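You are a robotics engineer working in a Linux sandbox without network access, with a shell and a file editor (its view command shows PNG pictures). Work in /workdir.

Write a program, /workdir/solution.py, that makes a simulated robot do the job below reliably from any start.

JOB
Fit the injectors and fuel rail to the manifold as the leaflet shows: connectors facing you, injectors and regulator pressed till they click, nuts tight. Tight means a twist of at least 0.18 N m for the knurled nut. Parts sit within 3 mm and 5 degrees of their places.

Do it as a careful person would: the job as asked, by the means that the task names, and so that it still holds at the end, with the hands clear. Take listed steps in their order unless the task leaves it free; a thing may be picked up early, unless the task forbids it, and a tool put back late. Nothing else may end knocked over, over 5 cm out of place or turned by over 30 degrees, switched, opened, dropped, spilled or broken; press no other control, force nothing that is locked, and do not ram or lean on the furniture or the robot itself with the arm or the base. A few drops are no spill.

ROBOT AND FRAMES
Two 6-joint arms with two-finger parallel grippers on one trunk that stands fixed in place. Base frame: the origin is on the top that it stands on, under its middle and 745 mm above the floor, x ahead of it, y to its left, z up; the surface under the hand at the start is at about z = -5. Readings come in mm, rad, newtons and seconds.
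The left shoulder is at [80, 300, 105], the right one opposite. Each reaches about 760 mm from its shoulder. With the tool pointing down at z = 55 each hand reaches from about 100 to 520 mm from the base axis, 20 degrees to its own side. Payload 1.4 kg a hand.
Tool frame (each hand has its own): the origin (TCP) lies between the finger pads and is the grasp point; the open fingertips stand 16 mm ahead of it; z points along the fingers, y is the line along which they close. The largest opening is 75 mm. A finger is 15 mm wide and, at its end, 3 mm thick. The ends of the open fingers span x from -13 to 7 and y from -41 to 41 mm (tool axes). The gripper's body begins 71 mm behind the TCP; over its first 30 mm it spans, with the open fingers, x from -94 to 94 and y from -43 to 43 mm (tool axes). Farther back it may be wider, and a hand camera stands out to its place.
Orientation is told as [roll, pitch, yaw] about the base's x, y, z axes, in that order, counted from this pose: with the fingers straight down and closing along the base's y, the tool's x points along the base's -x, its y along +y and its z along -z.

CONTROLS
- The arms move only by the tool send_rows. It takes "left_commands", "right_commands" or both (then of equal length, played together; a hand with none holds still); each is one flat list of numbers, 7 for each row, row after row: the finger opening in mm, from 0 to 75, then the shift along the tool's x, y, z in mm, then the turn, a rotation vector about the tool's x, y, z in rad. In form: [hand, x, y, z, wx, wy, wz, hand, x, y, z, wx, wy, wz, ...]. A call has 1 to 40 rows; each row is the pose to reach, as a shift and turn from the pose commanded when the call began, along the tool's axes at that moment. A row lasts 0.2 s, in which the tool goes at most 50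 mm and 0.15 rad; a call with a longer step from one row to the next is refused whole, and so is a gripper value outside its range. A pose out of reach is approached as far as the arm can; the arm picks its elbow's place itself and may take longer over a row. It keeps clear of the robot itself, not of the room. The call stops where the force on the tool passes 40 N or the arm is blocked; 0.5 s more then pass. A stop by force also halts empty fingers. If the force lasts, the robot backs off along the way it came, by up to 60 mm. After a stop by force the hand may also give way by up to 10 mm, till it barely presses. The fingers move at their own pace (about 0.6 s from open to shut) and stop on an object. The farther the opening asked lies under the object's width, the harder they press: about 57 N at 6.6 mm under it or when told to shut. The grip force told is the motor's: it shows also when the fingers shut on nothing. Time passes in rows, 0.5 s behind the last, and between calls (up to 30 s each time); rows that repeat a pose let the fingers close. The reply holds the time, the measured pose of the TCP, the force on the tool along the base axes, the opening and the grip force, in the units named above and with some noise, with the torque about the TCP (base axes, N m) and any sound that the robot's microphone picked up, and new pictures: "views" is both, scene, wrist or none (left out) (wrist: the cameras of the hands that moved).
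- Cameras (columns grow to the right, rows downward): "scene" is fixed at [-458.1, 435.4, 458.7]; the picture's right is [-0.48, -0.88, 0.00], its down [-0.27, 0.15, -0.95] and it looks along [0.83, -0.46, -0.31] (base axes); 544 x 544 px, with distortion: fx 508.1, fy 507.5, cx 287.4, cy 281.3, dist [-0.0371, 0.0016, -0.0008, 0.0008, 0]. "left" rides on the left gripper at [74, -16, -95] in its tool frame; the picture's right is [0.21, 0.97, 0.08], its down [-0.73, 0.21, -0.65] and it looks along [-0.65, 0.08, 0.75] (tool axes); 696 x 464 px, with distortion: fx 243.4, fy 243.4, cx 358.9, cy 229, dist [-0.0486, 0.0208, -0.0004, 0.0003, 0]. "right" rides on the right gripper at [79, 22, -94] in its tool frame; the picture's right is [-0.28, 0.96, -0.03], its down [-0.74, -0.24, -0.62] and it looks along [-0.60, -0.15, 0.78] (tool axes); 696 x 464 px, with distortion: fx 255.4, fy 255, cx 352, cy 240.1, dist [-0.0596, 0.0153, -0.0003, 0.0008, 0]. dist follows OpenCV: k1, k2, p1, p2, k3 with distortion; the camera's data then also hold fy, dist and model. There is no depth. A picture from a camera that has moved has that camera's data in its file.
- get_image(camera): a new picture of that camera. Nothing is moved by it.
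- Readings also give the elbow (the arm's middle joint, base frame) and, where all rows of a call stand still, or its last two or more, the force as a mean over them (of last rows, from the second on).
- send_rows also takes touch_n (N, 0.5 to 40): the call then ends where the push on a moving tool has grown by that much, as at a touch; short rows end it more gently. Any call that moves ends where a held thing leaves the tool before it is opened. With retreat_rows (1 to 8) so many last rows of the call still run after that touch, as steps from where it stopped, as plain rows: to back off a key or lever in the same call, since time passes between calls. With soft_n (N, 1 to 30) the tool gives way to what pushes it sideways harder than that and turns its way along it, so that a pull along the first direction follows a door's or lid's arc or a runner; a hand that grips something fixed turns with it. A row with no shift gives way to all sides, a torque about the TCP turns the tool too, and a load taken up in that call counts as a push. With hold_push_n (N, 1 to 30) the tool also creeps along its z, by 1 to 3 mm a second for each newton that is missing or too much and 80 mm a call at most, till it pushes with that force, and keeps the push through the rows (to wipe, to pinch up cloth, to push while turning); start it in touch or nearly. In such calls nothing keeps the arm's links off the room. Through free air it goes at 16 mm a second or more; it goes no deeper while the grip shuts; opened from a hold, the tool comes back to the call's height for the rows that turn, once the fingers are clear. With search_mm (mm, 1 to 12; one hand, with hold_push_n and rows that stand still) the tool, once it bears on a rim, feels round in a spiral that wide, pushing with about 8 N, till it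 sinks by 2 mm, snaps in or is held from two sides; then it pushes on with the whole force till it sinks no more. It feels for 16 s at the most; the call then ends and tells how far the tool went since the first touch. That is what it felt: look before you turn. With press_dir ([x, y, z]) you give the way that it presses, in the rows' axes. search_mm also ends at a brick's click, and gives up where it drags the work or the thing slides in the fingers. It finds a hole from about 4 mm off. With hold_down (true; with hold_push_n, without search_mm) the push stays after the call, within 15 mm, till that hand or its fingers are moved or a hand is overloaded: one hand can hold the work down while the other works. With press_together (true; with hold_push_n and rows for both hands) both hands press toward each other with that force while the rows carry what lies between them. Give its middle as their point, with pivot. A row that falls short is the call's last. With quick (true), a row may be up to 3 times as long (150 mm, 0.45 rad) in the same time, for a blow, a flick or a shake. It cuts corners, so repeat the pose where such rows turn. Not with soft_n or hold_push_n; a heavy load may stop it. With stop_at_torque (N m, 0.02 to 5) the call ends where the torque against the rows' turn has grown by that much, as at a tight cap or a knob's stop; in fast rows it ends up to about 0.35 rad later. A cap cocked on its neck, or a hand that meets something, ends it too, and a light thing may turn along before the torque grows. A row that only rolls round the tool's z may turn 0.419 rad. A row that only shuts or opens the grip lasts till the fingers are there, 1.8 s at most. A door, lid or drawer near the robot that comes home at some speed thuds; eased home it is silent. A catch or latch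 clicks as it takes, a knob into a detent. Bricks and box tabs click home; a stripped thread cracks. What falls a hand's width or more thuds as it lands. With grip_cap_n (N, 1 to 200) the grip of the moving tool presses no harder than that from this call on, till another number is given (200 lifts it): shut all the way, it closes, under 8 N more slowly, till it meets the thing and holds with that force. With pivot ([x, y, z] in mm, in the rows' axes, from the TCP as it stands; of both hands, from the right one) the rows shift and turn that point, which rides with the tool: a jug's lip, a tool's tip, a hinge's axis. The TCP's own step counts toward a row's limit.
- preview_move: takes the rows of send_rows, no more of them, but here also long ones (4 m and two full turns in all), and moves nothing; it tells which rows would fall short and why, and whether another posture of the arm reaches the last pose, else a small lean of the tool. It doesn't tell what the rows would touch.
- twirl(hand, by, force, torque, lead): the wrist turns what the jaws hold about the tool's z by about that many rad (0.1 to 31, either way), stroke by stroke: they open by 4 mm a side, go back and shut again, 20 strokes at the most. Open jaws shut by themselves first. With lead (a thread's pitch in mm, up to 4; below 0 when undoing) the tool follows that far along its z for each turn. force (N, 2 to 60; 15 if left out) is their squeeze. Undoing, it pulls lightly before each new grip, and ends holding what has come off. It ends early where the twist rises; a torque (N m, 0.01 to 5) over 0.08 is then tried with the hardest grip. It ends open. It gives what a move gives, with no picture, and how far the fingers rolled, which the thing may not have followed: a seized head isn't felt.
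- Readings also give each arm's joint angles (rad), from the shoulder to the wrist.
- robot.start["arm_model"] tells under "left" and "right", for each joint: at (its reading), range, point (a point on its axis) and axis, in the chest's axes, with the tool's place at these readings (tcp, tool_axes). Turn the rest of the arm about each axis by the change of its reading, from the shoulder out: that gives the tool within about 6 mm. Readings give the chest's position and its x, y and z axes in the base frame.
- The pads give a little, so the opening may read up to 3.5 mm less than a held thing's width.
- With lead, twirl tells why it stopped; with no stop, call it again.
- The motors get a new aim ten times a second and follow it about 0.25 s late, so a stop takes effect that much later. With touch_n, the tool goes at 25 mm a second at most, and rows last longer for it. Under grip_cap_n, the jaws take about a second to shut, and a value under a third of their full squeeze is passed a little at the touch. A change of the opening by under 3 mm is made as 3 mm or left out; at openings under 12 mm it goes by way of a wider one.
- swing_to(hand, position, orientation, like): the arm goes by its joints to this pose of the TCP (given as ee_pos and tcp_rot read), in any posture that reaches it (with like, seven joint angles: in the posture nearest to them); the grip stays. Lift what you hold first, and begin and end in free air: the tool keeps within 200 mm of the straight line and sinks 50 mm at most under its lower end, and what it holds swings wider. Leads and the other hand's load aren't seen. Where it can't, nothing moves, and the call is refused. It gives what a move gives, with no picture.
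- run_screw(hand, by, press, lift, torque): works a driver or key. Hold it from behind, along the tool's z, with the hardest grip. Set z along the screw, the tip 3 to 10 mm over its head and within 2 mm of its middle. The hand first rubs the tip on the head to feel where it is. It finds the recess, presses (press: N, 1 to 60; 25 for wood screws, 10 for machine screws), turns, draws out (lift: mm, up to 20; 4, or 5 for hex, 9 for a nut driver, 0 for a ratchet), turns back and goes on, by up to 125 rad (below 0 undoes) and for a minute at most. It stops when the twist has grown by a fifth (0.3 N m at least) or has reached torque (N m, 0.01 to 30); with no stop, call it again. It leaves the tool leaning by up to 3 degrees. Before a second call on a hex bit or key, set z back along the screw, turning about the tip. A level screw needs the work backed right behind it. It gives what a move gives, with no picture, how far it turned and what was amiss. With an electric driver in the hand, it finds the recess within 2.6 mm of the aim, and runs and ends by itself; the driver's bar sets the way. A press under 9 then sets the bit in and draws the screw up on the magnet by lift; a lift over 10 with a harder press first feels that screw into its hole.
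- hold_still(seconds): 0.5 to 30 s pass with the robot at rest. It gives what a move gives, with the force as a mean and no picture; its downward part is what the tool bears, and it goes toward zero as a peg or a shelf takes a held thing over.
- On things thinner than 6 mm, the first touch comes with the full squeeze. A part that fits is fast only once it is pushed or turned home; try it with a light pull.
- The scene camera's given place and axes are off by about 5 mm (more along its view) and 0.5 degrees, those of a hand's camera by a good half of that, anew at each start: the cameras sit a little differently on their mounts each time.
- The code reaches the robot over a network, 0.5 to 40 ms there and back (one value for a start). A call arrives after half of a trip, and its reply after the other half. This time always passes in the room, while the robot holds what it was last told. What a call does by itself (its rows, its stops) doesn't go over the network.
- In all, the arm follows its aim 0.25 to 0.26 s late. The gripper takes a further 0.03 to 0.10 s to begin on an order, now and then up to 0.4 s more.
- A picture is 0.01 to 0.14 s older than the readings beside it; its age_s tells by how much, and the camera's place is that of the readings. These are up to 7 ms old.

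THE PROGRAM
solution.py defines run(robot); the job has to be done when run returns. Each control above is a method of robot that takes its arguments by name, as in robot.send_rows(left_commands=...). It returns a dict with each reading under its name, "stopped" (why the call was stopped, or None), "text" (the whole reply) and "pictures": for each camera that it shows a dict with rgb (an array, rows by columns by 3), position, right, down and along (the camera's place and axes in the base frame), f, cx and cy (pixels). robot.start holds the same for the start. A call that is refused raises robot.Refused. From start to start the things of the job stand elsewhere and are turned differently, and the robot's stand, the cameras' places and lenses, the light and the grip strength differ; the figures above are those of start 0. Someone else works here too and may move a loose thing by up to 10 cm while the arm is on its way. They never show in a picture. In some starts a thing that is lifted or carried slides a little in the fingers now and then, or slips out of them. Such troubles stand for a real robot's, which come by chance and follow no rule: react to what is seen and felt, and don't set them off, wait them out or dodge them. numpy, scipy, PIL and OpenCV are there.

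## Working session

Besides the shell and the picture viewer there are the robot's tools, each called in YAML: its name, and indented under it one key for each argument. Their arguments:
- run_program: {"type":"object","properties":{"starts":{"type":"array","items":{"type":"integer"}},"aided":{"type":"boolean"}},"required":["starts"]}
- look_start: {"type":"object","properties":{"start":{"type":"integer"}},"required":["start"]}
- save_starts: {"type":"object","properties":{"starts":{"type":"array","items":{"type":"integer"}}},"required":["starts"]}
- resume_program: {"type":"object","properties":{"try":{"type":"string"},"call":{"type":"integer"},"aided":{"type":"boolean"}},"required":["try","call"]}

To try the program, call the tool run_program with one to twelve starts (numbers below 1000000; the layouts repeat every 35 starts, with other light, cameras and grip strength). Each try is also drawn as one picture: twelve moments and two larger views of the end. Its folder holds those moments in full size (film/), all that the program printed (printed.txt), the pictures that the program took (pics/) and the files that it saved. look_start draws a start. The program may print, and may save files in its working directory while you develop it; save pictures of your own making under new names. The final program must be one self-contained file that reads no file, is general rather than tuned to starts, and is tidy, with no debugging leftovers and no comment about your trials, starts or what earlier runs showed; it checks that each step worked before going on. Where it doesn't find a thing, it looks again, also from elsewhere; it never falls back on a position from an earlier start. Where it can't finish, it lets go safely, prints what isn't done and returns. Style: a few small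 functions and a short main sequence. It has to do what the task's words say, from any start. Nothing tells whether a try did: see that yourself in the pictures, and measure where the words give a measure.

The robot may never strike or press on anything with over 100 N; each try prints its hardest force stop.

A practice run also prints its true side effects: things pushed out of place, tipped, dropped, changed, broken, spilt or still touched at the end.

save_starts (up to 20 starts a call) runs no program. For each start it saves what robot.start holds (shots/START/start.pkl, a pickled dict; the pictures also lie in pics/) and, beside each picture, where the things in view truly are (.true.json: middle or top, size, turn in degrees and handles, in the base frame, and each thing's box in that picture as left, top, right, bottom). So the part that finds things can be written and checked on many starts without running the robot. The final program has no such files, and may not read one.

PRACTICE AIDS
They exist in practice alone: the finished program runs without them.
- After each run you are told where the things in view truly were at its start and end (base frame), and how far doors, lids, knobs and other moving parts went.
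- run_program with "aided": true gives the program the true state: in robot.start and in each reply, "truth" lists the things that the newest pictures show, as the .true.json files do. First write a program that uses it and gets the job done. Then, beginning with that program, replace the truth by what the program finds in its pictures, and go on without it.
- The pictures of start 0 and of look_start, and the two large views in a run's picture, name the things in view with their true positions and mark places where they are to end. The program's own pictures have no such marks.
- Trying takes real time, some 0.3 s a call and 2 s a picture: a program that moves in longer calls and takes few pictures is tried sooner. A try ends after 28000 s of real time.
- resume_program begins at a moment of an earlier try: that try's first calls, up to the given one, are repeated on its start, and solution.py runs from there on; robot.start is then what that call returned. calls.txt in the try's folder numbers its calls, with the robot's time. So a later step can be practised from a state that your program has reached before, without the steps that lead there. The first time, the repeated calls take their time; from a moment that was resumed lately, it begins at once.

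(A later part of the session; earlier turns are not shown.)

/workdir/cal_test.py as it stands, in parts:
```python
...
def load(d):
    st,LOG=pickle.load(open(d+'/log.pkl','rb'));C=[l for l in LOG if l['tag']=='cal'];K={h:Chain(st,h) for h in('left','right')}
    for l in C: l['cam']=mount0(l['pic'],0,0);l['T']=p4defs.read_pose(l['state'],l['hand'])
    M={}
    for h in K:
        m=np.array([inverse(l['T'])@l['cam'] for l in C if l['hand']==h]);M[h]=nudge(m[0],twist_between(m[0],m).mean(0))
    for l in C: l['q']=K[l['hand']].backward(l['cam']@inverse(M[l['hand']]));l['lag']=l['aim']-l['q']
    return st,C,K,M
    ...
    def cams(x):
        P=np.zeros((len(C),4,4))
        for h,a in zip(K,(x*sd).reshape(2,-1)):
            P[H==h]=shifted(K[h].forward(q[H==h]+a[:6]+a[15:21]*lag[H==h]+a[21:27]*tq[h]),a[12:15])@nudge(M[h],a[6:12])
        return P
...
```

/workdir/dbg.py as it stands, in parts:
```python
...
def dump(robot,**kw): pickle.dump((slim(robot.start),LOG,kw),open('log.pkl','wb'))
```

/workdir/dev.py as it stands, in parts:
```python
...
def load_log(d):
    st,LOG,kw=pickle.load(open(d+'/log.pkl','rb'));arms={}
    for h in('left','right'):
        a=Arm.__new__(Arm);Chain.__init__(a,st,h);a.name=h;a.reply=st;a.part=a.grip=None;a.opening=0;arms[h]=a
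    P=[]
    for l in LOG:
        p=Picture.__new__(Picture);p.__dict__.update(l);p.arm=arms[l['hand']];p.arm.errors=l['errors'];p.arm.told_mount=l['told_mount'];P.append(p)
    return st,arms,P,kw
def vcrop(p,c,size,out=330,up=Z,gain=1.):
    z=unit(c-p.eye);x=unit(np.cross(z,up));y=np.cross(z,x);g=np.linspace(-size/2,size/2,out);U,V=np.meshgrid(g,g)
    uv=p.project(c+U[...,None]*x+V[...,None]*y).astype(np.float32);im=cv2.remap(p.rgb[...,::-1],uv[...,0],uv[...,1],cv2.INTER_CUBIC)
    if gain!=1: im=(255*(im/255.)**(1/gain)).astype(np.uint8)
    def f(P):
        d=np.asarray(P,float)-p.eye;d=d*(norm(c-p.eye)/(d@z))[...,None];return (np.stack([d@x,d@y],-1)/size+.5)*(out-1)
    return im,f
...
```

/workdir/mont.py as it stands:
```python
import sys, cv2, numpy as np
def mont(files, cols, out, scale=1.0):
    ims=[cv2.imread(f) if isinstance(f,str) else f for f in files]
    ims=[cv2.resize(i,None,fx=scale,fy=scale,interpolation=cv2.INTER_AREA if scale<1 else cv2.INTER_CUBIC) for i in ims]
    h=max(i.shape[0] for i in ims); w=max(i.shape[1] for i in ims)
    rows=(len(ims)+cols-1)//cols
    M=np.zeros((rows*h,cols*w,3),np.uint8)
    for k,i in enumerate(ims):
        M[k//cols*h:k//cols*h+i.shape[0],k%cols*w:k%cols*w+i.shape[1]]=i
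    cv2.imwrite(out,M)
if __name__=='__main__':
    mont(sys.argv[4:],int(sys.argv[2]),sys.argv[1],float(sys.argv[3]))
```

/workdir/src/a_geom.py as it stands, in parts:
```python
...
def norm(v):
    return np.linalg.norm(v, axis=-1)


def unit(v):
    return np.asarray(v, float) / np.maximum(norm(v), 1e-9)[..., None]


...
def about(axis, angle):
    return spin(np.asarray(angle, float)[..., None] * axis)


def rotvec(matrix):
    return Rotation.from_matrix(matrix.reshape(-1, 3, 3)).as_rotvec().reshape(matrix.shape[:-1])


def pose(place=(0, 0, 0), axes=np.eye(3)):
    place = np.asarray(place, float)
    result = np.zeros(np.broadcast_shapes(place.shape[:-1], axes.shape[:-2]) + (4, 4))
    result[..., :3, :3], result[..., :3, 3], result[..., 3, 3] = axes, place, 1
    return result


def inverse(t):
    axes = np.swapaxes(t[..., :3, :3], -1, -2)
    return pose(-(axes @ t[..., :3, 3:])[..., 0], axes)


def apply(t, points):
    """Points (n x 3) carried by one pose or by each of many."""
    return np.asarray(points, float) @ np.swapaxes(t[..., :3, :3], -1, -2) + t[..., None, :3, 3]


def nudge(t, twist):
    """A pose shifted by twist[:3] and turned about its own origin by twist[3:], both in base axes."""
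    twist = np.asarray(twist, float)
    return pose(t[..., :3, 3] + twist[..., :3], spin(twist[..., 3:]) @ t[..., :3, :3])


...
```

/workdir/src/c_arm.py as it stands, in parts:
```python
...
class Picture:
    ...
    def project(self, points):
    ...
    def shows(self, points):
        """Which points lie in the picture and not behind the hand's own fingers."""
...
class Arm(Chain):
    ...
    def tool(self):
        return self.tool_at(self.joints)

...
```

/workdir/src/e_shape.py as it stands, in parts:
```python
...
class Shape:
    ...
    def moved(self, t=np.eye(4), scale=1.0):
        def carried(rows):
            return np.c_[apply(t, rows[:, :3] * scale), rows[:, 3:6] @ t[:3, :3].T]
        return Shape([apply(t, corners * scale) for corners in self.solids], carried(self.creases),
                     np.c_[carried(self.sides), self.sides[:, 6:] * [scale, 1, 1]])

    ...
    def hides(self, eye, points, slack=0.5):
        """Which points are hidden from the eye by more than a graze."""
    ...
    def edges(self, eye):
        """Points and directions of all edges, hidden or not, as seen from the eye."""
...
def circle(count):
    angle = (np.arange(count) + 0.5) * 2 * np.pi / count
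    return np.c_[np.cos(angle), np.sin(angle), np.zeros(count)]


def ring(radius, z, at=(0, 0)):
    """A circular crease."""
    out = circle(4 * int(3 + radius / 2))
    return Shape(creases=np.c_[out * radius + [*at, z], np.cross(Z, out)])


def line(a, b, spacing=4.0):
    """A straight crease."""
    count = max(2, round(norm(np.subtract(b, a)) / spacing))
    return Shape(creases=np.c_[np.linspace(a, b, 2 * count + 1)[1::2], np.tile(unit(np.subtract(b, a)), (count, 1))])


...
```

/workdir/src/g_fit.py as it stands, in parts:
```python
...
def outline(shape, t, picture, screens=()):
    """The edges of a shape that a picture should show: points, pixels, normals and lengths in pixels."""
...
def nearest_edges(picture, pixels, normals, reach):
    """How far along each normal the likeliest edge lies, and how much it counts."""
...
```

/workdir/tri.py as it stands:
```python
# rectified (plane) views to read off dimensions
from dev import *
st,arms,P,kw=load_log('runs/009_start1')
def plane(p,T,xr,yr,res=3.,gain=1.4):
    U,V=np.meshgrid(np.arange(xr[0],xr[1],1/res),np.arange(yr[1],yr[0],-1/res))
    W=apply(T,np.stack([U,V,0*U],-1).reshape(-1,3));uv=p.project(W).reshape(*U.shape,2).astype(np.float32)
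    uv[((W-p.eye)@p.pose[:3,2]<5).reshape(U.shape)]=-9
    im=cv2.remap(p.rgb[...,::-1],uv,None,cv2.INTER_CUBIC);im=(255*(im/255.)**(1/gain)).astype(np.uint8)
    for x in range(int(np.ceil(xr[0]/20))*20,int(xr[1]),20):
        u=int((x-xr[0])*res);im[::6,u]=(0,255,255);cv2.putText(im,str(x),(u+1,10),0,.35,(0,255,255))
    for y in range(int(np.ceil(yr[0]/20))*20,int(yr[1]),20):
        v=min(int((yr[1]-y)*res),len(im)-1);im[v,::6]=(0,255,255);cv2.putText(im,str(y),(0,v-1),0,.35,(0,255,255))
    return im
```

View /workdir/v/a.png

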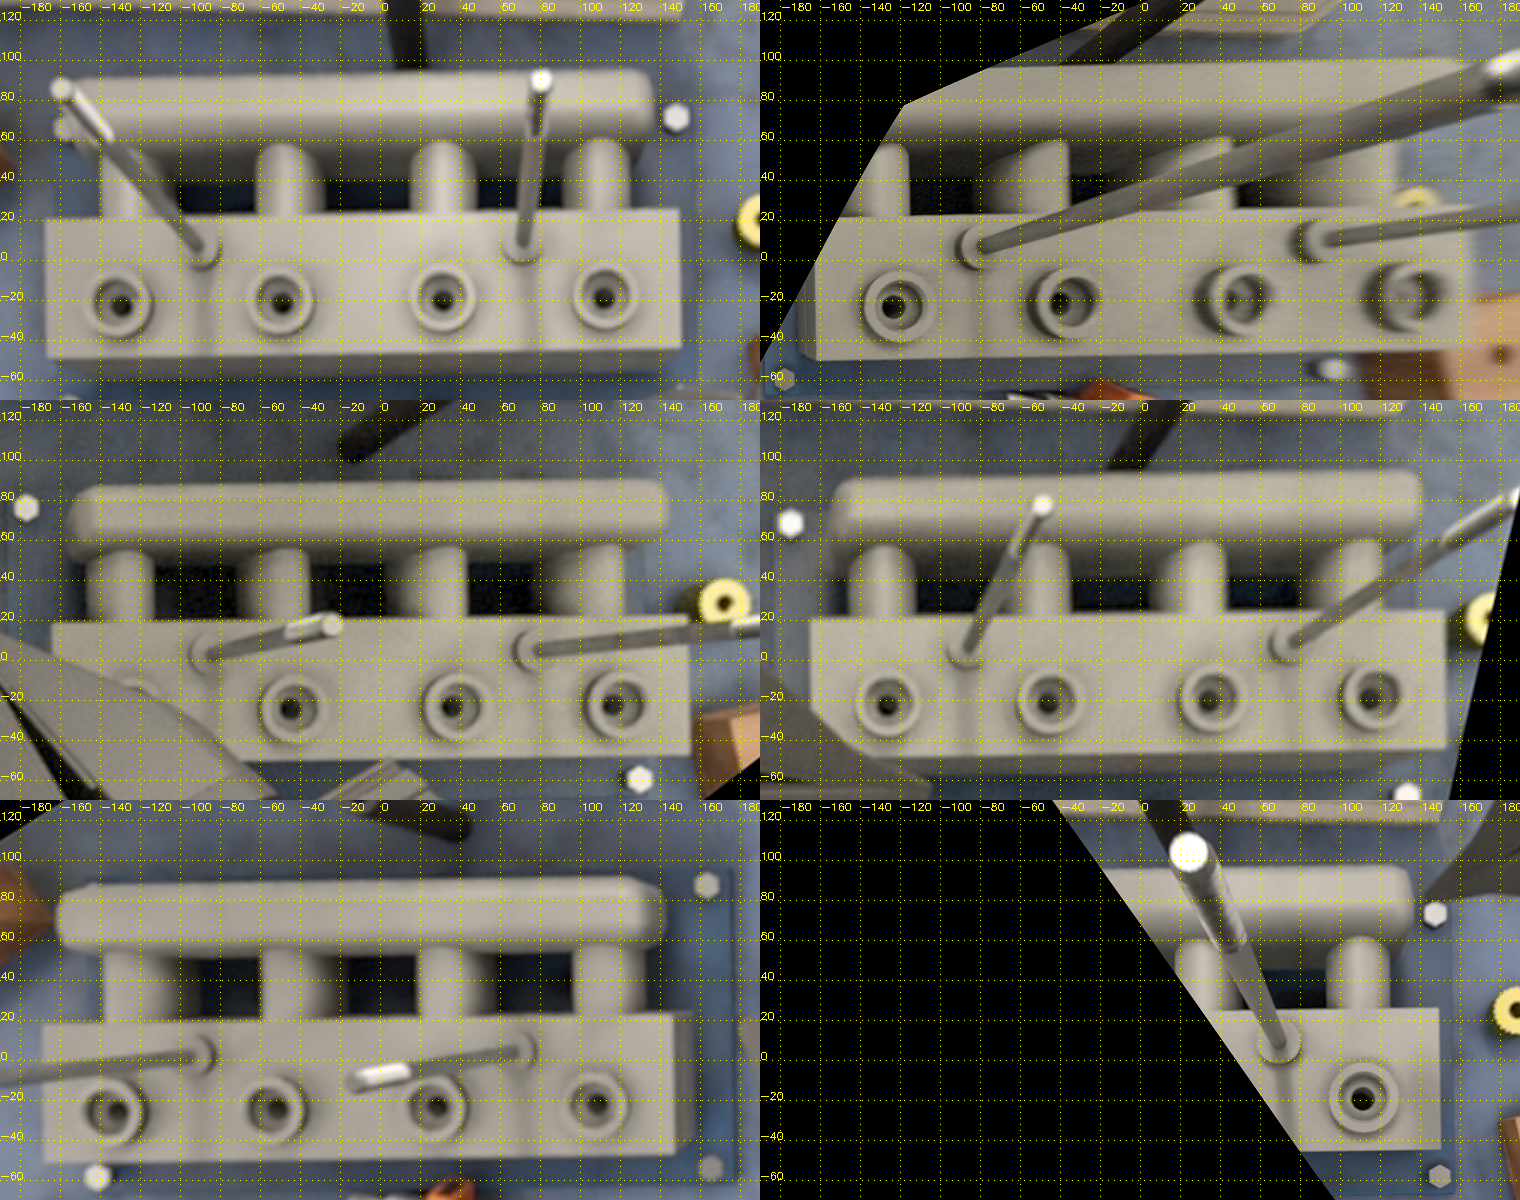

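```bash
cd /workdir && cat > pfit.py <<'EOF'
# parametric dimension fit (dev only)
from dev import *
def pfit(build,par,T,pics,free,reaches=(4,3,2,1.5,1.5,1.2),screens=(),dofs=range(6),camsd=(.3,.001),verbose=True):
    par=dict(par);free=list(free);dofs=list(dofs);n=len(free)+len(dofs)
    for reach in reaches:
        sh=build(**par);shs=[build(**{**par,k:par[k]+1e-3}) for k in free]
        H=np.eye(n)*np.r_[[1/4.]*len(free),[1e-2 if d<3 else 1 for d in dofs]];g=np.zeros(n);res=[];cams=[]
        for p in pics:
            eye=apply(inverse(T),[p.eye])[0];pts,ways=sh.edges(eye);W=apply(T,pts)
            k=np.flatnonzero(p.shows(W))
            if len(k)<6: continue
            k=k[~sh.hides(eye,pts[k])]
            for s in screens: k=k[~s.hides(p.eye,W[k])]
            if len(k)<6: continue
            px=p.project(W[k]);al=p.project(W[k]+.2*ways[k]@T[:3,:3].T)-px;nr=unit(al[:,::-1]*[1,-1])
            off,w=nearest_edges(p,px,nr,reach);w=w*np.minimum(1,5*norm(al))/(1+(off/(.4*reach))**2)**2/.5**2
            d=lambda V:((p.project(V)-px)*nr).sum(1)
            J=[d(apply(T,s.edges(eye)[0][k]))/1e-3 if len(s.edges(eye)[0])==len(pts) else 0*off for s in shs]
            G=np.stack([d(W[k]+1e-3*e)/1e-3 for e in np.eye(3)],1)
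            Jp=np.c_[G,np.cross(W[k]-T[:3,3],G)];J=np.c_[np.array(J).T.reshape(len(k),-1),Jp[:,dofs]]
            C=-np.c_[G,np.cross(W[k]-p.eye,G)]
            if not hasattr(p,'fix'): p.fix=np.zeros(6)
            Pc=np.diag(1/np.repeat(camsd,3)**2);A=np.linalg.inv(C.T*w@C+Pc);B=C.T*w@J;b=C.T@(w*off)-Pc@p.fix
            H+=J.T*w@J-B.T@A@B;g+=J.T@(w*off)-B.T@A@b;cams.append((p,A,B,b));res.append(np.c_[off,w])
        x=np.linalg.solve(H,g)
        for p,A,B,b in cams: dx=A@(b-B@x);p.fix+=dx;p.pose=nudge(p.pose,dx)
        for k,v in zip(free,x): par[k]+=v
        tw=np.zeros(6);tw[dofs]=x[len(free):];T=nudge(T,tw)
    res=np.vstack(res);sd=np.sqrt(np.diag(np.linalg.inv(H)))
    if verbose: print('rms %.2f n %d'%(np.sqrt((res[:,0]**2*res[:,1]).sum()/res[:,1].sum()),len(res)),T[:3,3],np.degrees(rotvec(T[:3,:3])),'\n',', '.join('%s=%.2f(%.2f)'%(k,par[k],s) for k,s in zip(free,sd)))
    return par,T
def over(p,sh,T,c,size,out=400,screens=(),gain=1.3,col=(0,0,255)):
    im,f=vcrop(p,np.asarray(c,float),size,out,gain=gain)
    for u in f(outline(sh,T,p,screens)[0]):
        if 0<=u[0]<out-1 and 0<=u[1]<out-1: cv2.circle(im,tuple((u*16).astype(int)),12,col,-1,cv2.LINE_AA,4)
    return im
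EOF
cat > m1.py <<'EOF'
from pfit import *
st,arms,P,kw=load_log('runs/009_start1')
def man(pitch,ro,ri,rh,fl,hole,sx,sy,sr,sh,th,br,bh,front,back,half,seam,pz,pf,pb,ph):
    s=box([front,-half,pz],[back,half,0])+box([pf,-ph,-44.5],[pb,ph,pz],8)
    for a,b in(([front,-half],[front,half]),([front,-half],[back,-half]),([front,half],[back,half])): s+=line([*a,seam],[*b,seam],8)
    for y in np.array([-1.5,-.5,.5,1.5])*pitch:
        s+=rod(ro,0,rh,(0,y))+ring(ri,rh,(0,y))
    for y in(-sy,sy):
        s+=rod(br,0,bh,(sx,y))+rod(sr,bh,th,(sx,y))+rod(sr,th,sh-1.5,(sx,y),rims=(0,0))+rod(sr,sh-1.5,sh,(sx,y),top=sr-1,rims=(0,1))
    return s
par=dict(pitch=80,ro=16.5,ri=11.5,rh=4,fl=-3,hole=5,sx=26,sy=80,sr=4.3,sh=98,th=72,br=9.5,bh=3,front=-26,back=44,half=157,seam=-15,pz=-36,pf=-45,pb=120,ph=180)
T=pose([389,-43,37],about(Z,np.radians(9)))@pose([-21,8.5,3],about(Z,np.radians(.9)))
pics=[p for p in P if p.tag in('manR','manL','stud','railM','inj','nut')]+[P[k] for k in(20,13,4,18)]
free=[k for k in par if k not in('fl','hole','pf','pb','ph','pz','seam','th')]
par,T=pfit(man,par,T,pics,[],(6,5,4,3))
par,T=pfit(man,par,T,pics,free,(4,3,3,2,2,2,1.5,1.5))
pickle.dump((par,T),open('v/man.pkl','wb'))
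sh=man(**par)
ims=[over(p,sh,T,apply(T,[[20,-90 if p.tag=='manR' else 90,10]])[0],260,520) for p in P if p.tag in('manR','manL')]
mont([ims[k] for k in(0,1,2,4,5,6)],3,'v/a.png')
EOF
time python m1.py
```

```text
rms 0.65 n 21783 [367.22 -37.82  40.06] [-0.    0.34  9.83] 
 
rms 0.33 n 21447 [366.49 -37.84  40.96] [0.05 0.19 9.84] 
 pitch=79.63(0.02), ro=16.15(0.02), ri=11.27(0.02), rh=3.54(0.02), sx=26.65(0.03), sy=79.38(0.03), sr=3.89(0.01), sh=97.35(0.04), br=9.91(0.03), bh=2.97(0.05), front=-25.50(0.02), back=43.79(0.03), half=157.00(2.00)
real	0m4.284s
user	0m4.183s
sys	0m0.306s
```

View /workdir/v/a.png

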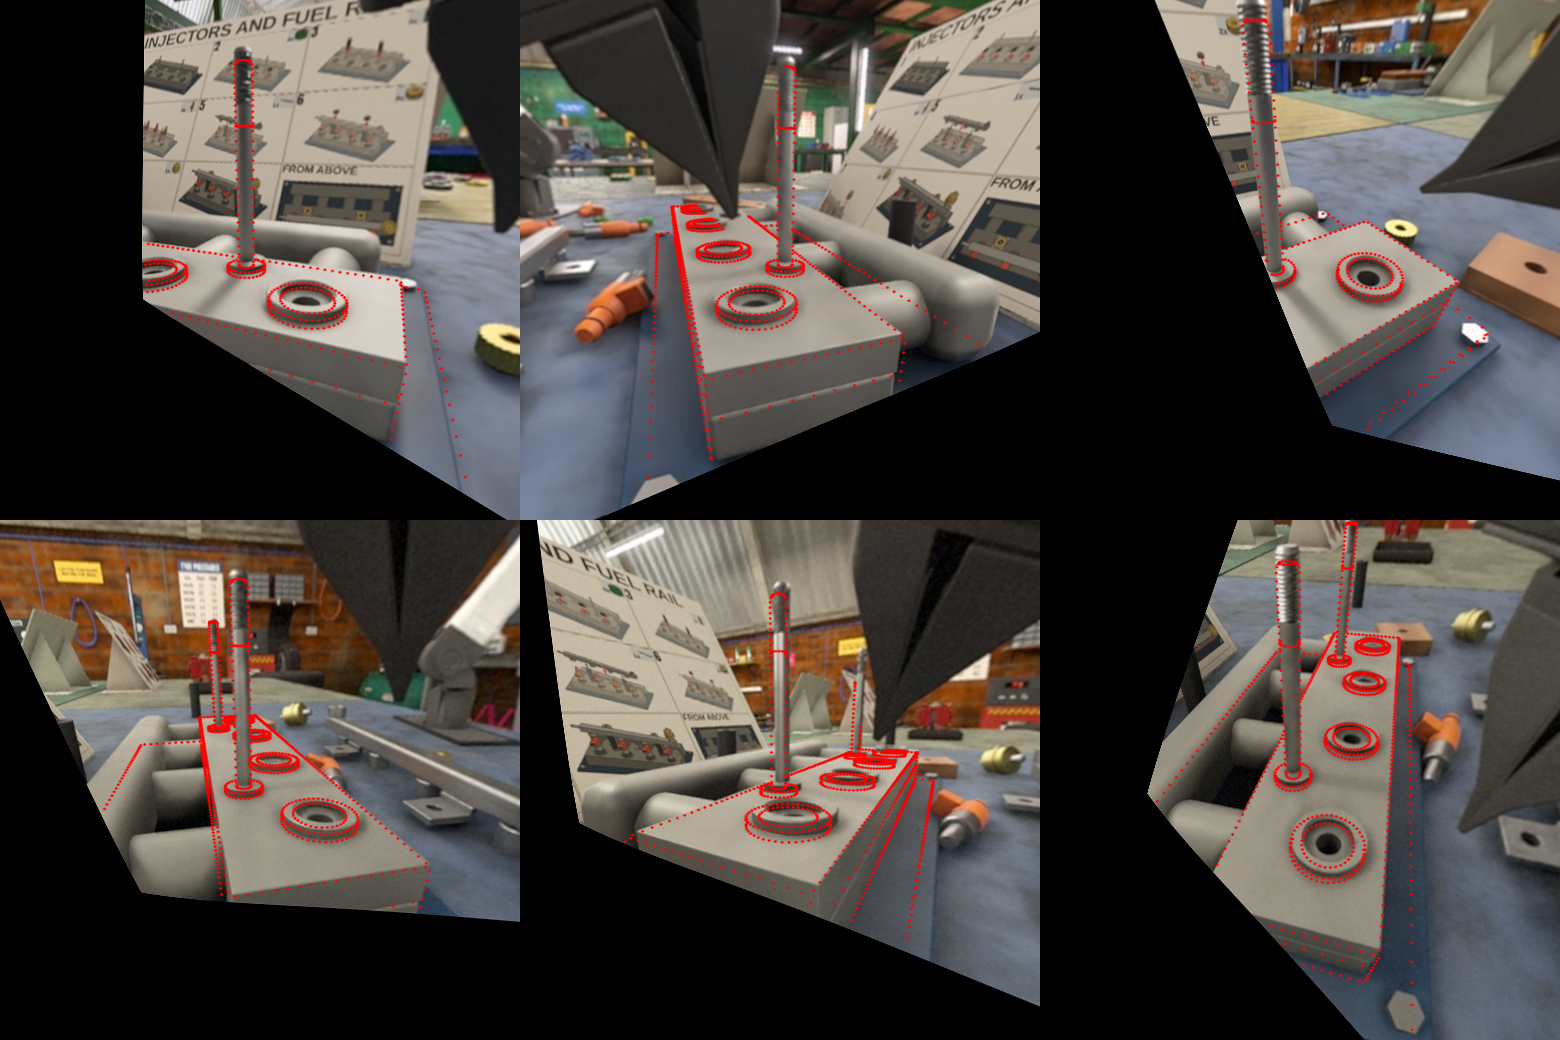

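```bash
cd /workdir && cat > m1.py <<'EOF'
from pfit import *
st,arms,P,kw=load_log('runs/009_start1')
def man(pitch,ro,ri,rh,fl,hole,sx,sy,sr,sh,th,br,bh,front,back,half,seam,pz,pf,pb,ph,bz,bx0,bx1,by,bolt,px,pr,pzz,pl,rr,rz):
    s=box([front,-half,pz],[back,half,0])+box([pf,-ph,bz],[pb,ph,pz],8)
    for a,b in(([front,-half],[front,half]),([front,-half],[back,-half]),([front,half],[back,half])): s+=line([*a,seam],[*b,seam],8)
    for y in np.array([-1.5,-.5,.5,1.5])*pitch:
        s+=rod(ro,0,rh,(0,y))+ring(ri,rh,(0,y))
        s+=rod(rr,back,px,rims=(0,0)).moved(pose([0,y,rz],about(Y,np.pi/2)))
    for y in(-sy,sy):
        s+=rod(br,0,bh,(sx,y))+rod(sr,bh,th,(sx,y))+rod(sr,th,sh-1.5,(sx,y),rims=(0,0))+rod(sr,sh-1.5,sh,(sx,y),top=sr-1,rims=(0,1))
    for x in(bx0,bx1):
        for y in(-by,by): s+=rod(bolt,pz,pz+2,(x,y),rims=(0,1))
    s+=rod(pr,-pl,pl,rims=(0,0)).moved(pose([px,0,pzz],about(X,np.pi/2)))
    return s
par,T=pickle.load(open('v/man.pkl','rb'))
par.update(sh=102,th=79,half=158.2,seam=-13.5,pz=-38,bz=-45,pf=-52,pb=125,ph=190,bx0=-40,bx1=113,by=178,bolt=6.5,px=95,pr=21,pzz=-17,pl=145,rr=15,rz=-17,rh=4)
def tri(obs):
    A=np.zeros((3,3));b=np.zeros(3)
    for e,d in obs: M=np.eye(3)-np.outer(d,d);A+=M;b+=M@e
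    return np.linalg.solve(A,b)
M=pose([389,-43,37],about(Z,np.radians(9)))@pose([0,0,0],about(Z,-np.pi/2))
for name,o in dict(bR=[(20,148,71),(18,163,87),(63,147,73)],bL=[(13,-177,76),(4,-175,68)],fR=[(13,130,-59),(18,165,-54),(63,149,-58)],fL=[(86,-178,-59),(18,-141,-58)]).items():
    print(name,apply(inverse(T),[tri([(P[k].eye,unit(apply(M,[[x,y,0]])[0]-P[k].eye)) for k,x,y in o])]))
from tri import plane
ims=[]
for k in (20,13,4,18,63,86): ims.append(plane(P[k],T@pose([0,0,-38],about(Z,-np.pi/2)),(-215,215),(-75,150),1.8,1.8))
mont(ims,2,'v/a.png')
EOF
time python m1.py
```

```text
bR [[ 109.49 -165.92  -28.61]]
bL [[107.95 165.27 -27.1 ]]
fR [[ -42.08 -165.89  -28.67]]
fL [[-41.59 164.33 -30.85]]
real	0m0.769s
user	0m1.001s
sys	0m0.243s
```

View /workdir/v/a.png

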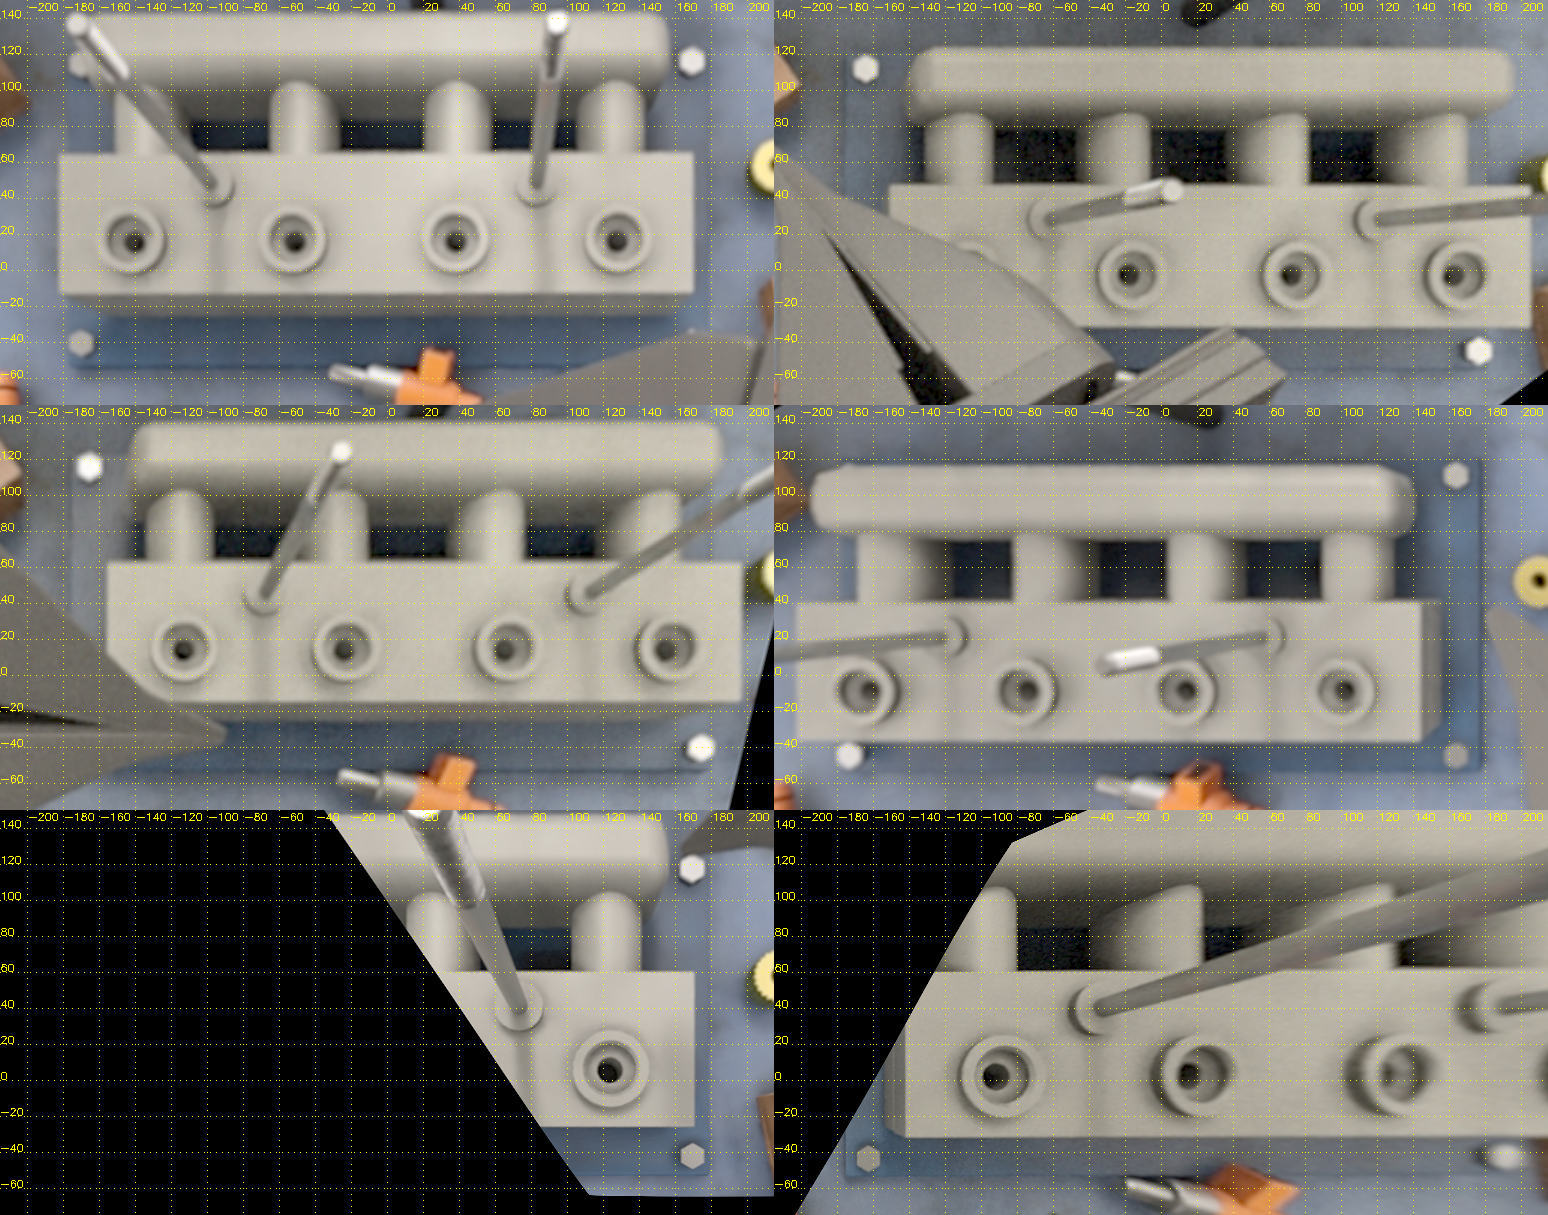

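```bash
cd /workdir && python - <<'EOF'
s=open('m1.py').read()
s=s[:s.index('par.update')]+'''par.update(sh=102,th=79,half=158.2,seam=-13.5,pz=-33,bz=-45,pf=-54,pb=121,ph=177,bx0=-42,bx1=109,by=165.5,bolt=6.5,px=95,pr=20,pzz=-15,pl=135,rr=15,rz=-15,rh=4)
pics=[p for p in P if p.tag in('manR','manL','stud','railM','inj','nut')]+[P[k] for k in(20,13,4,18)]
free=[k for k in par if k not in('fl','hole','pl')]
par,T=pfit(man,par,T,pics,['px','pr','pzz','rr','rz','pz','bz','sh','th'],(6,5,4,4,3,3,3),camsd=(1,.003))
par,T=pfit(man,par,T,pics,free,(3,3,2,2,2,1.5,1.5),camsd=(1,.003))
for p in pics:
    if hasattr(p,'fix'): c=T[:3,3];print(p.tag,p.hand,p.fix[:3]+np.cross(p.fix[3:],p.tool[:3,3]-p.eye),np.degrees(p.fix[3:]))
pickle.dump((par,T,[p.pose for p in P]),open('v/man2.pkl','wb'))
sh=man(**par)
ims=[over(p,sh,T,apply(T,[[20,-90 if p.tag=='manR' else 90,10]])[0],260,520) for p in P if p.tag in('manR','manL')]
mont([ims[k] for k in(0,1,2,4,5,6)],3,'v/a.png')
'''
s=s.replace('rod(bolt,pz,pz+2,(x,y),rims=(0,1))','rod(bolt,pz,pz+4.4,(x,y),rims=(0,1))')
open('m1.py','w').write(s)
EOF
time python m1.py
```

```text
rms 0.51 n 23919 [366.34 -37.79  41.31] [-0.02  0.07  9.75] 
 px=96.19(0.07), pr=19.85(0.05), pzz=-16.59(0.09), rr=16.86(0.04), rz=-16.55(0.05), pz=-34.16(0.02), bz=-42.42(0.05), sh=100.79(0.03), th=78.91(0.03)
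rms 0.29 n 24007 [365.59 -37.87  41.96] [-0.04  0.08  9.81] 
 pitch=79.08(0.07), ro=16.03(0.02), ri=10.77(0.02), rh=4.15(0.02), sx=26.96(0.03), sy=79.06(0.07), sr=3.88(0.01), sh=100.14(0.09), th=78.29(0.07), br=10.27(0.02), bh=4.03(0.03), front=-25.01(0.03), back=43.53(0.05), half=155.96(0.13), seam=-16.14(0.05), pz=-34.48(0.04), pf=-52.77(0.06), pb=119.81(0.26), ph=176.90(0.15), bz=-42.22(0.06), bx0=-40.84(0.05), bx1=110.82(0.13), by=165.36(0.14), bolt=6.43(0.02), px=95.67(0.11), pr=19.70(0.06), pzz=-16.55(0.11), rr=16.76(0.04), rz=-16.52(0.06)
nut right [-0.53 -0.62  0.37] [-0.05 -0.   -0.06]
nut right [-0.34  1.11 -0.58] [0.09 0.1  0.17]
nut right [-0.45 -0.2  -0.32] [-0.04  0.04  0.01]
nut right [-0.08  0.34 -0.06] [ 0.02  0.   -0.01]
inj right [-0.59 -0.86  0.52] [-0.19  0.08  0.36]
inj right [-0.16 -0.29 -0.65] [-0.02 -0.04  0.11]
inj right [-0.42  0.1  -0.34] [-0.15  0.17  0.2 ]
railM right [-0.48 -0.25  0.13] [-0.1   0.08  0.29]
railM right [ 0.37 -0.54 -0.84] [ 0.15  0.12 -0.01]
railM right [ 0.41 -1.01 -0.23] [-0.1   0.3   0.21]
railM right [ 0.21 -1.18 -0.  ] [-0.22  0.21  0.01]
railM right [ 0.44  0.43 -0.11] [-0.13  0.23  0.13]
railM right [ 0.48  0.34 -0.04] [ 0.03 -0.05 -0.14]
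manR right [-0.51  0.32 -0.31] [-0.01  0.03  0.1 ]
manR right [ 0.22 -0.13 -0.53] [ 0.08 -0.08 -0.1 ]
manR right [-0.46 -0.52 -0.51] [-0.12 -0.08  0.08]
manR right [-0.58  0.53  0.04] [ 0.01 -0.05 -0.09]
stud right [-0.82  0.48 -0.74] [ 0.09 -0.23 -0.02]
stud right [-0.14 -0.92  0.38] [-0.15 -0.26  0.11]
stud right [ 0.12 -0.97 -0.33] [ 0.06  0.02 -0.03]
stud right [-0.66  0.97 -0.05] [-0.05 -0.17  0.22]
inj left [-0.05 -0.9  -0.23] [-0.16 -0.19 -0.19]
inj left [-0.38  1.25  0.42] [-0.03 -0.01 -0.14]
inj left [-0.28  0.05 -0.04] [ 0.14 -0.27 -0.21]
inj left [ 0.07 -0.82  0.51] [-0.06 -0.01 -0.  ]
inj left [1.51 0.43 0.31] [ 0.01 -0.1  -0.01]
inj left [-1.15  0.88  0.33] [-0.11 -0.   -0.05]
inj left [0.27 0.58 0.8 ] [ 0.13 -0.22 -0.19]
manL left [ 0.39 -0.57 -0.27] [-0.04 -0.25 -0.23]
manL left [0.37 1.13 0.18] [0.19 0.39 0.22]
manL left [-0.5   0.5  -0.37] [ 0.21 -0.07 -0.26]
manL left [-0.76  0.39 -0.06] [ 0.02  0.06 -0.14]
cal right [ 0.7   0.87 -0.55] [ 0.12 -0.02 -0.06]
cal left [ 0.78  0.52 -0.77] [-0.02 -0.04  0.12]
cal left [ 0.75 -0.13  0.12] [0.07 0.07 0.04]
cal right [0.02 0.14 0.54] [ 0.11 -0.07 -0.08]
real	0m8.422s
user	0m12.745s
sys	0m0.275s
```

View /workdir/v/a.png

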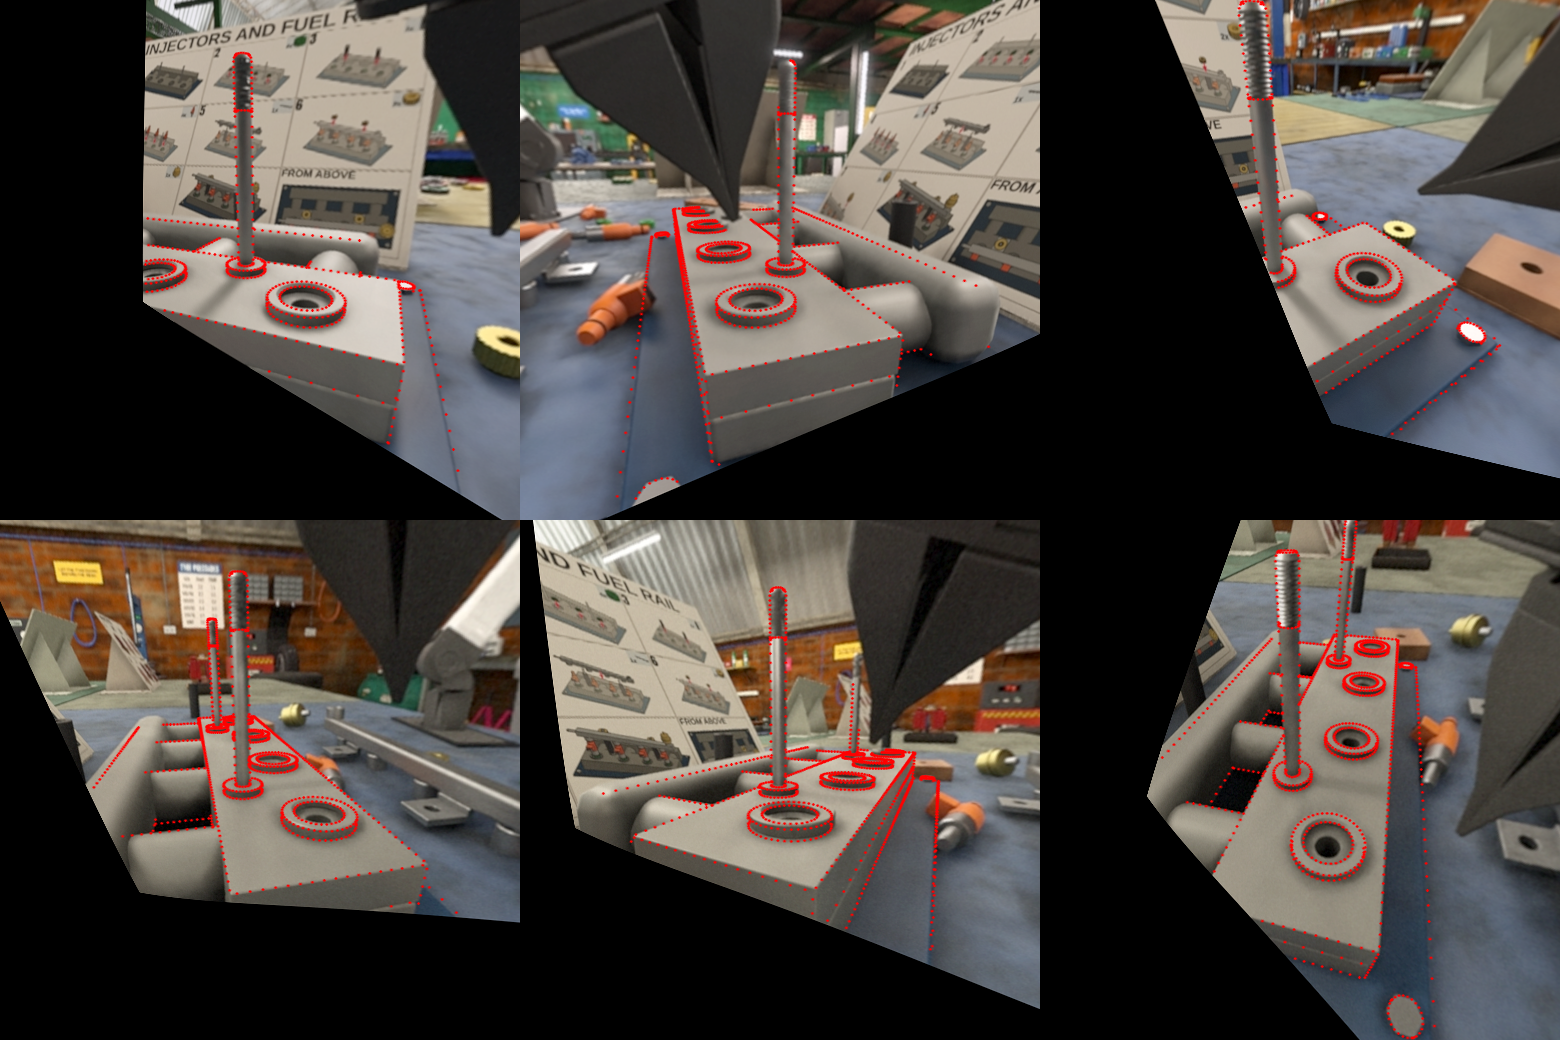

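```bash
cd /workdir && cat > m2.py <<'EOF'
from pfit import *
st,arms,P,kw=load_log('runs/009_start1')
_,M,poses=pickle.load(open('v/man2.pkl','rb'))
ims=[]
def near(c,d=260): return [p for p in P if norm(p.eye-c)<d and p.shows(np.array([c],float))[0]]
def go(name,build,par,T,size,dofs=range(6),d=260,free=None,zc=0):
    c=apply(T,[[0,0,zc]])[0];pics=near(c,d);print(name,len(pics))
    par,T=pfit(build,par,T,pics,[],(6,5,4,3),dofs=dofs,camsd=(.7,.002),verbose=False)
    par,T=pfit(build,par,T,pics,free or par,(3,3,2,2,2,1.5,1.5),dofs=dofs,camsd=(.7,.002))
    pics.sort(key=lambda p:norm(p.eye-c));sh=build(**par)
    for p in pics[:4]: ims.append(over(p,sh,T,c,size,380))
    return par,T
def tube(r,h,ri): return rod(r,0,h)+ring(ri,h)
go('nut',tube,dict(r=13.1,h=15,ri=4.7),pose([462,-227,-4]),50,dofs=(0,1,2),zc=8)
go('spacer',tube,dict(r=10.1,h=69,ri=5.5),pose([495,-430,-4]),110,dofs=(0,1,2),zc=35)
go('seal',tube,dict(r=10.5,h=10.4,ri=5.5),pose([186,238,-4]),50,dofs=(0,1,2),zc=5)
mont(ims,4,'v/a.png');ims=[]
def reg(r0,z0,r1,z1,z2,r2,z3,r3,z4,r4,z5,r5,z6):
    return rod(r0,0,z0,rims=(1,0))+rod(r0,z0,z1,top=r1)+rod(r1,z1,z2,rims=(0,1))+rod(r2,z2,z3)+rod(r3,z3,z4)+rod(r3,z4,z5,top=r4,rims=(0,0))+rod(r5,z5,z6)
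def inj(r0,z0,r1,z1,r2,z2,r3,z3,o0,o1,z4,r4,z5,c0,c1,cw,cr):
    return (rod(r0,0,z0)+rod(r1,z0,z1)+rod(r2,z1,z2)+rod(r2,z2,z3,top=r3,rims=(0,0))+rod(r3,z3,z4,rims=(0,0))+ring(r3,o0)+ring(r3,o1)+rod(r3,z4,z5,top=r4,rims=(0,1))+box([-cr,-cw,c0],[-r2+2,cw,c1],2.5))
def frame(c,z,x,zc):
    z=unit(z);y=unit(np.cross(z,x));return pose(np.array(c)-zc*z,np.c_[np.cross(y,z),y,z])
def best(build,par,Ts,pics):
    sh=build(**par);sc=[]
    for T in Ts:
        s=[]
        for p in pics:
            _,px,nr,l=outline(sh,T,p)
            if len(px)>5: o,w=nearest_edges(p,px,nr,3);s.append((w*np.exp(-o*o/4)).mean())
        sc.append(np.mean(s))
    print(np.sort(sc)[::-1][:5]);return Ts[np.argmax(sc)]
pr=dict(r0=5.2,z0=12,r1=18.5,z1=16,z2=27,r2=21,z3=31,r3=15.5,z4=47,r4=8,z5=50,r5=2.5,z6=60)
c=np.array([304,-335,17.]);T=best(reg,pr,[frame(c,[np.cos(a),np.sin(a),-.25],Z,30) for a in np.arange(0,6.28,.1)],near(c,200))
go('reg',reg,pr,T,90,zc=30)
pi=dict(r0=5.2,z0=19,r1=9.7,z1=38,r2=10.5,z2=66,r3=7,z3=70,o0=81.5,o1=84,z4=86,r4=5,z5=92,c0=44,c1=59,cw=6.2,cr=24.5)
c=np.array([223,158,7.]);T=best(inj,pi,[frame(c,[np.cos(a),np.sin(a),0],s*np.array([-np.sin(a),np.cos(a),0]),46)@pose([7,0,0]) for a in np.arange(0,6.28,.05) for s in(-1,1)],near(c,200))
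go('inj',inj,pi,T,120,zc=46)
mont(ims,4,'v/b.png')
EOF
time python m2.py
```

```text
nut 8
rms 0.40 n 719 [ 460.91 -228.52   -2.6 ] [0. 0. 0.] 
 r=12.47(0.08), h=14.43(0.23), ri=4.94(0.07)
spacer 5
rms 0.30 n 524 [ 495.97 -430.22   -5.92] [0. 0. 0.] 
 r=10.56(0.12), h=70.62(0.51), ri=6.54(0.17)
seal 5
rms 0.39 n 335 [185.82 237.65  -3.08] [0. 0. 0.] 
 r=10.46(0.09), h=10.27(0.22), ri=5.91(0.10)
[0.18 0.17 0.17 0.17 0.17]
reg 8
rms 0.38 n 1748 [ 274.96 -332.68   24.29] [140.32  -4.77 109.24] 
 r0=5.08(0.05), z0=12.07(0.21), r1=18.74(0.06), z1=15.95(0.11), z2=27.34(0.14), r2=21.32(0.09), z3=31.06(0.19), r3=15.78(0.16), z4=46.99(0.43), r4=7.57(1.95), z5=49.54(1.38), r5=2.76(0.40), z6=60.50(0.75)
[0.19 0.18 0.18 0.18 0.18]
inj 13
rms 0.38 n 2865 [178.53 145.48   6.78] [-71.14  64.23 -64.13] 
 r0=5.24(0.07), z0=18.76(0.13), r1=9.67(0.05), z1=37.90(0.16), r2=10.34(0.04), z2=65.60(0.19), r3=6.83(0.04), z3=69.88(0.42), o0=81.11(0.23), o1=83.79(0.24), z4=85.54(0.49), r4=4.98(0.09), z5=90.56(0.25), c0=43.80(0.18), c1=58.78(0.20), cw=6.02(0.09), cr=24.25(0.10)
real	0m7.082s
user	0m7.055s
sys	0m0.255s
```

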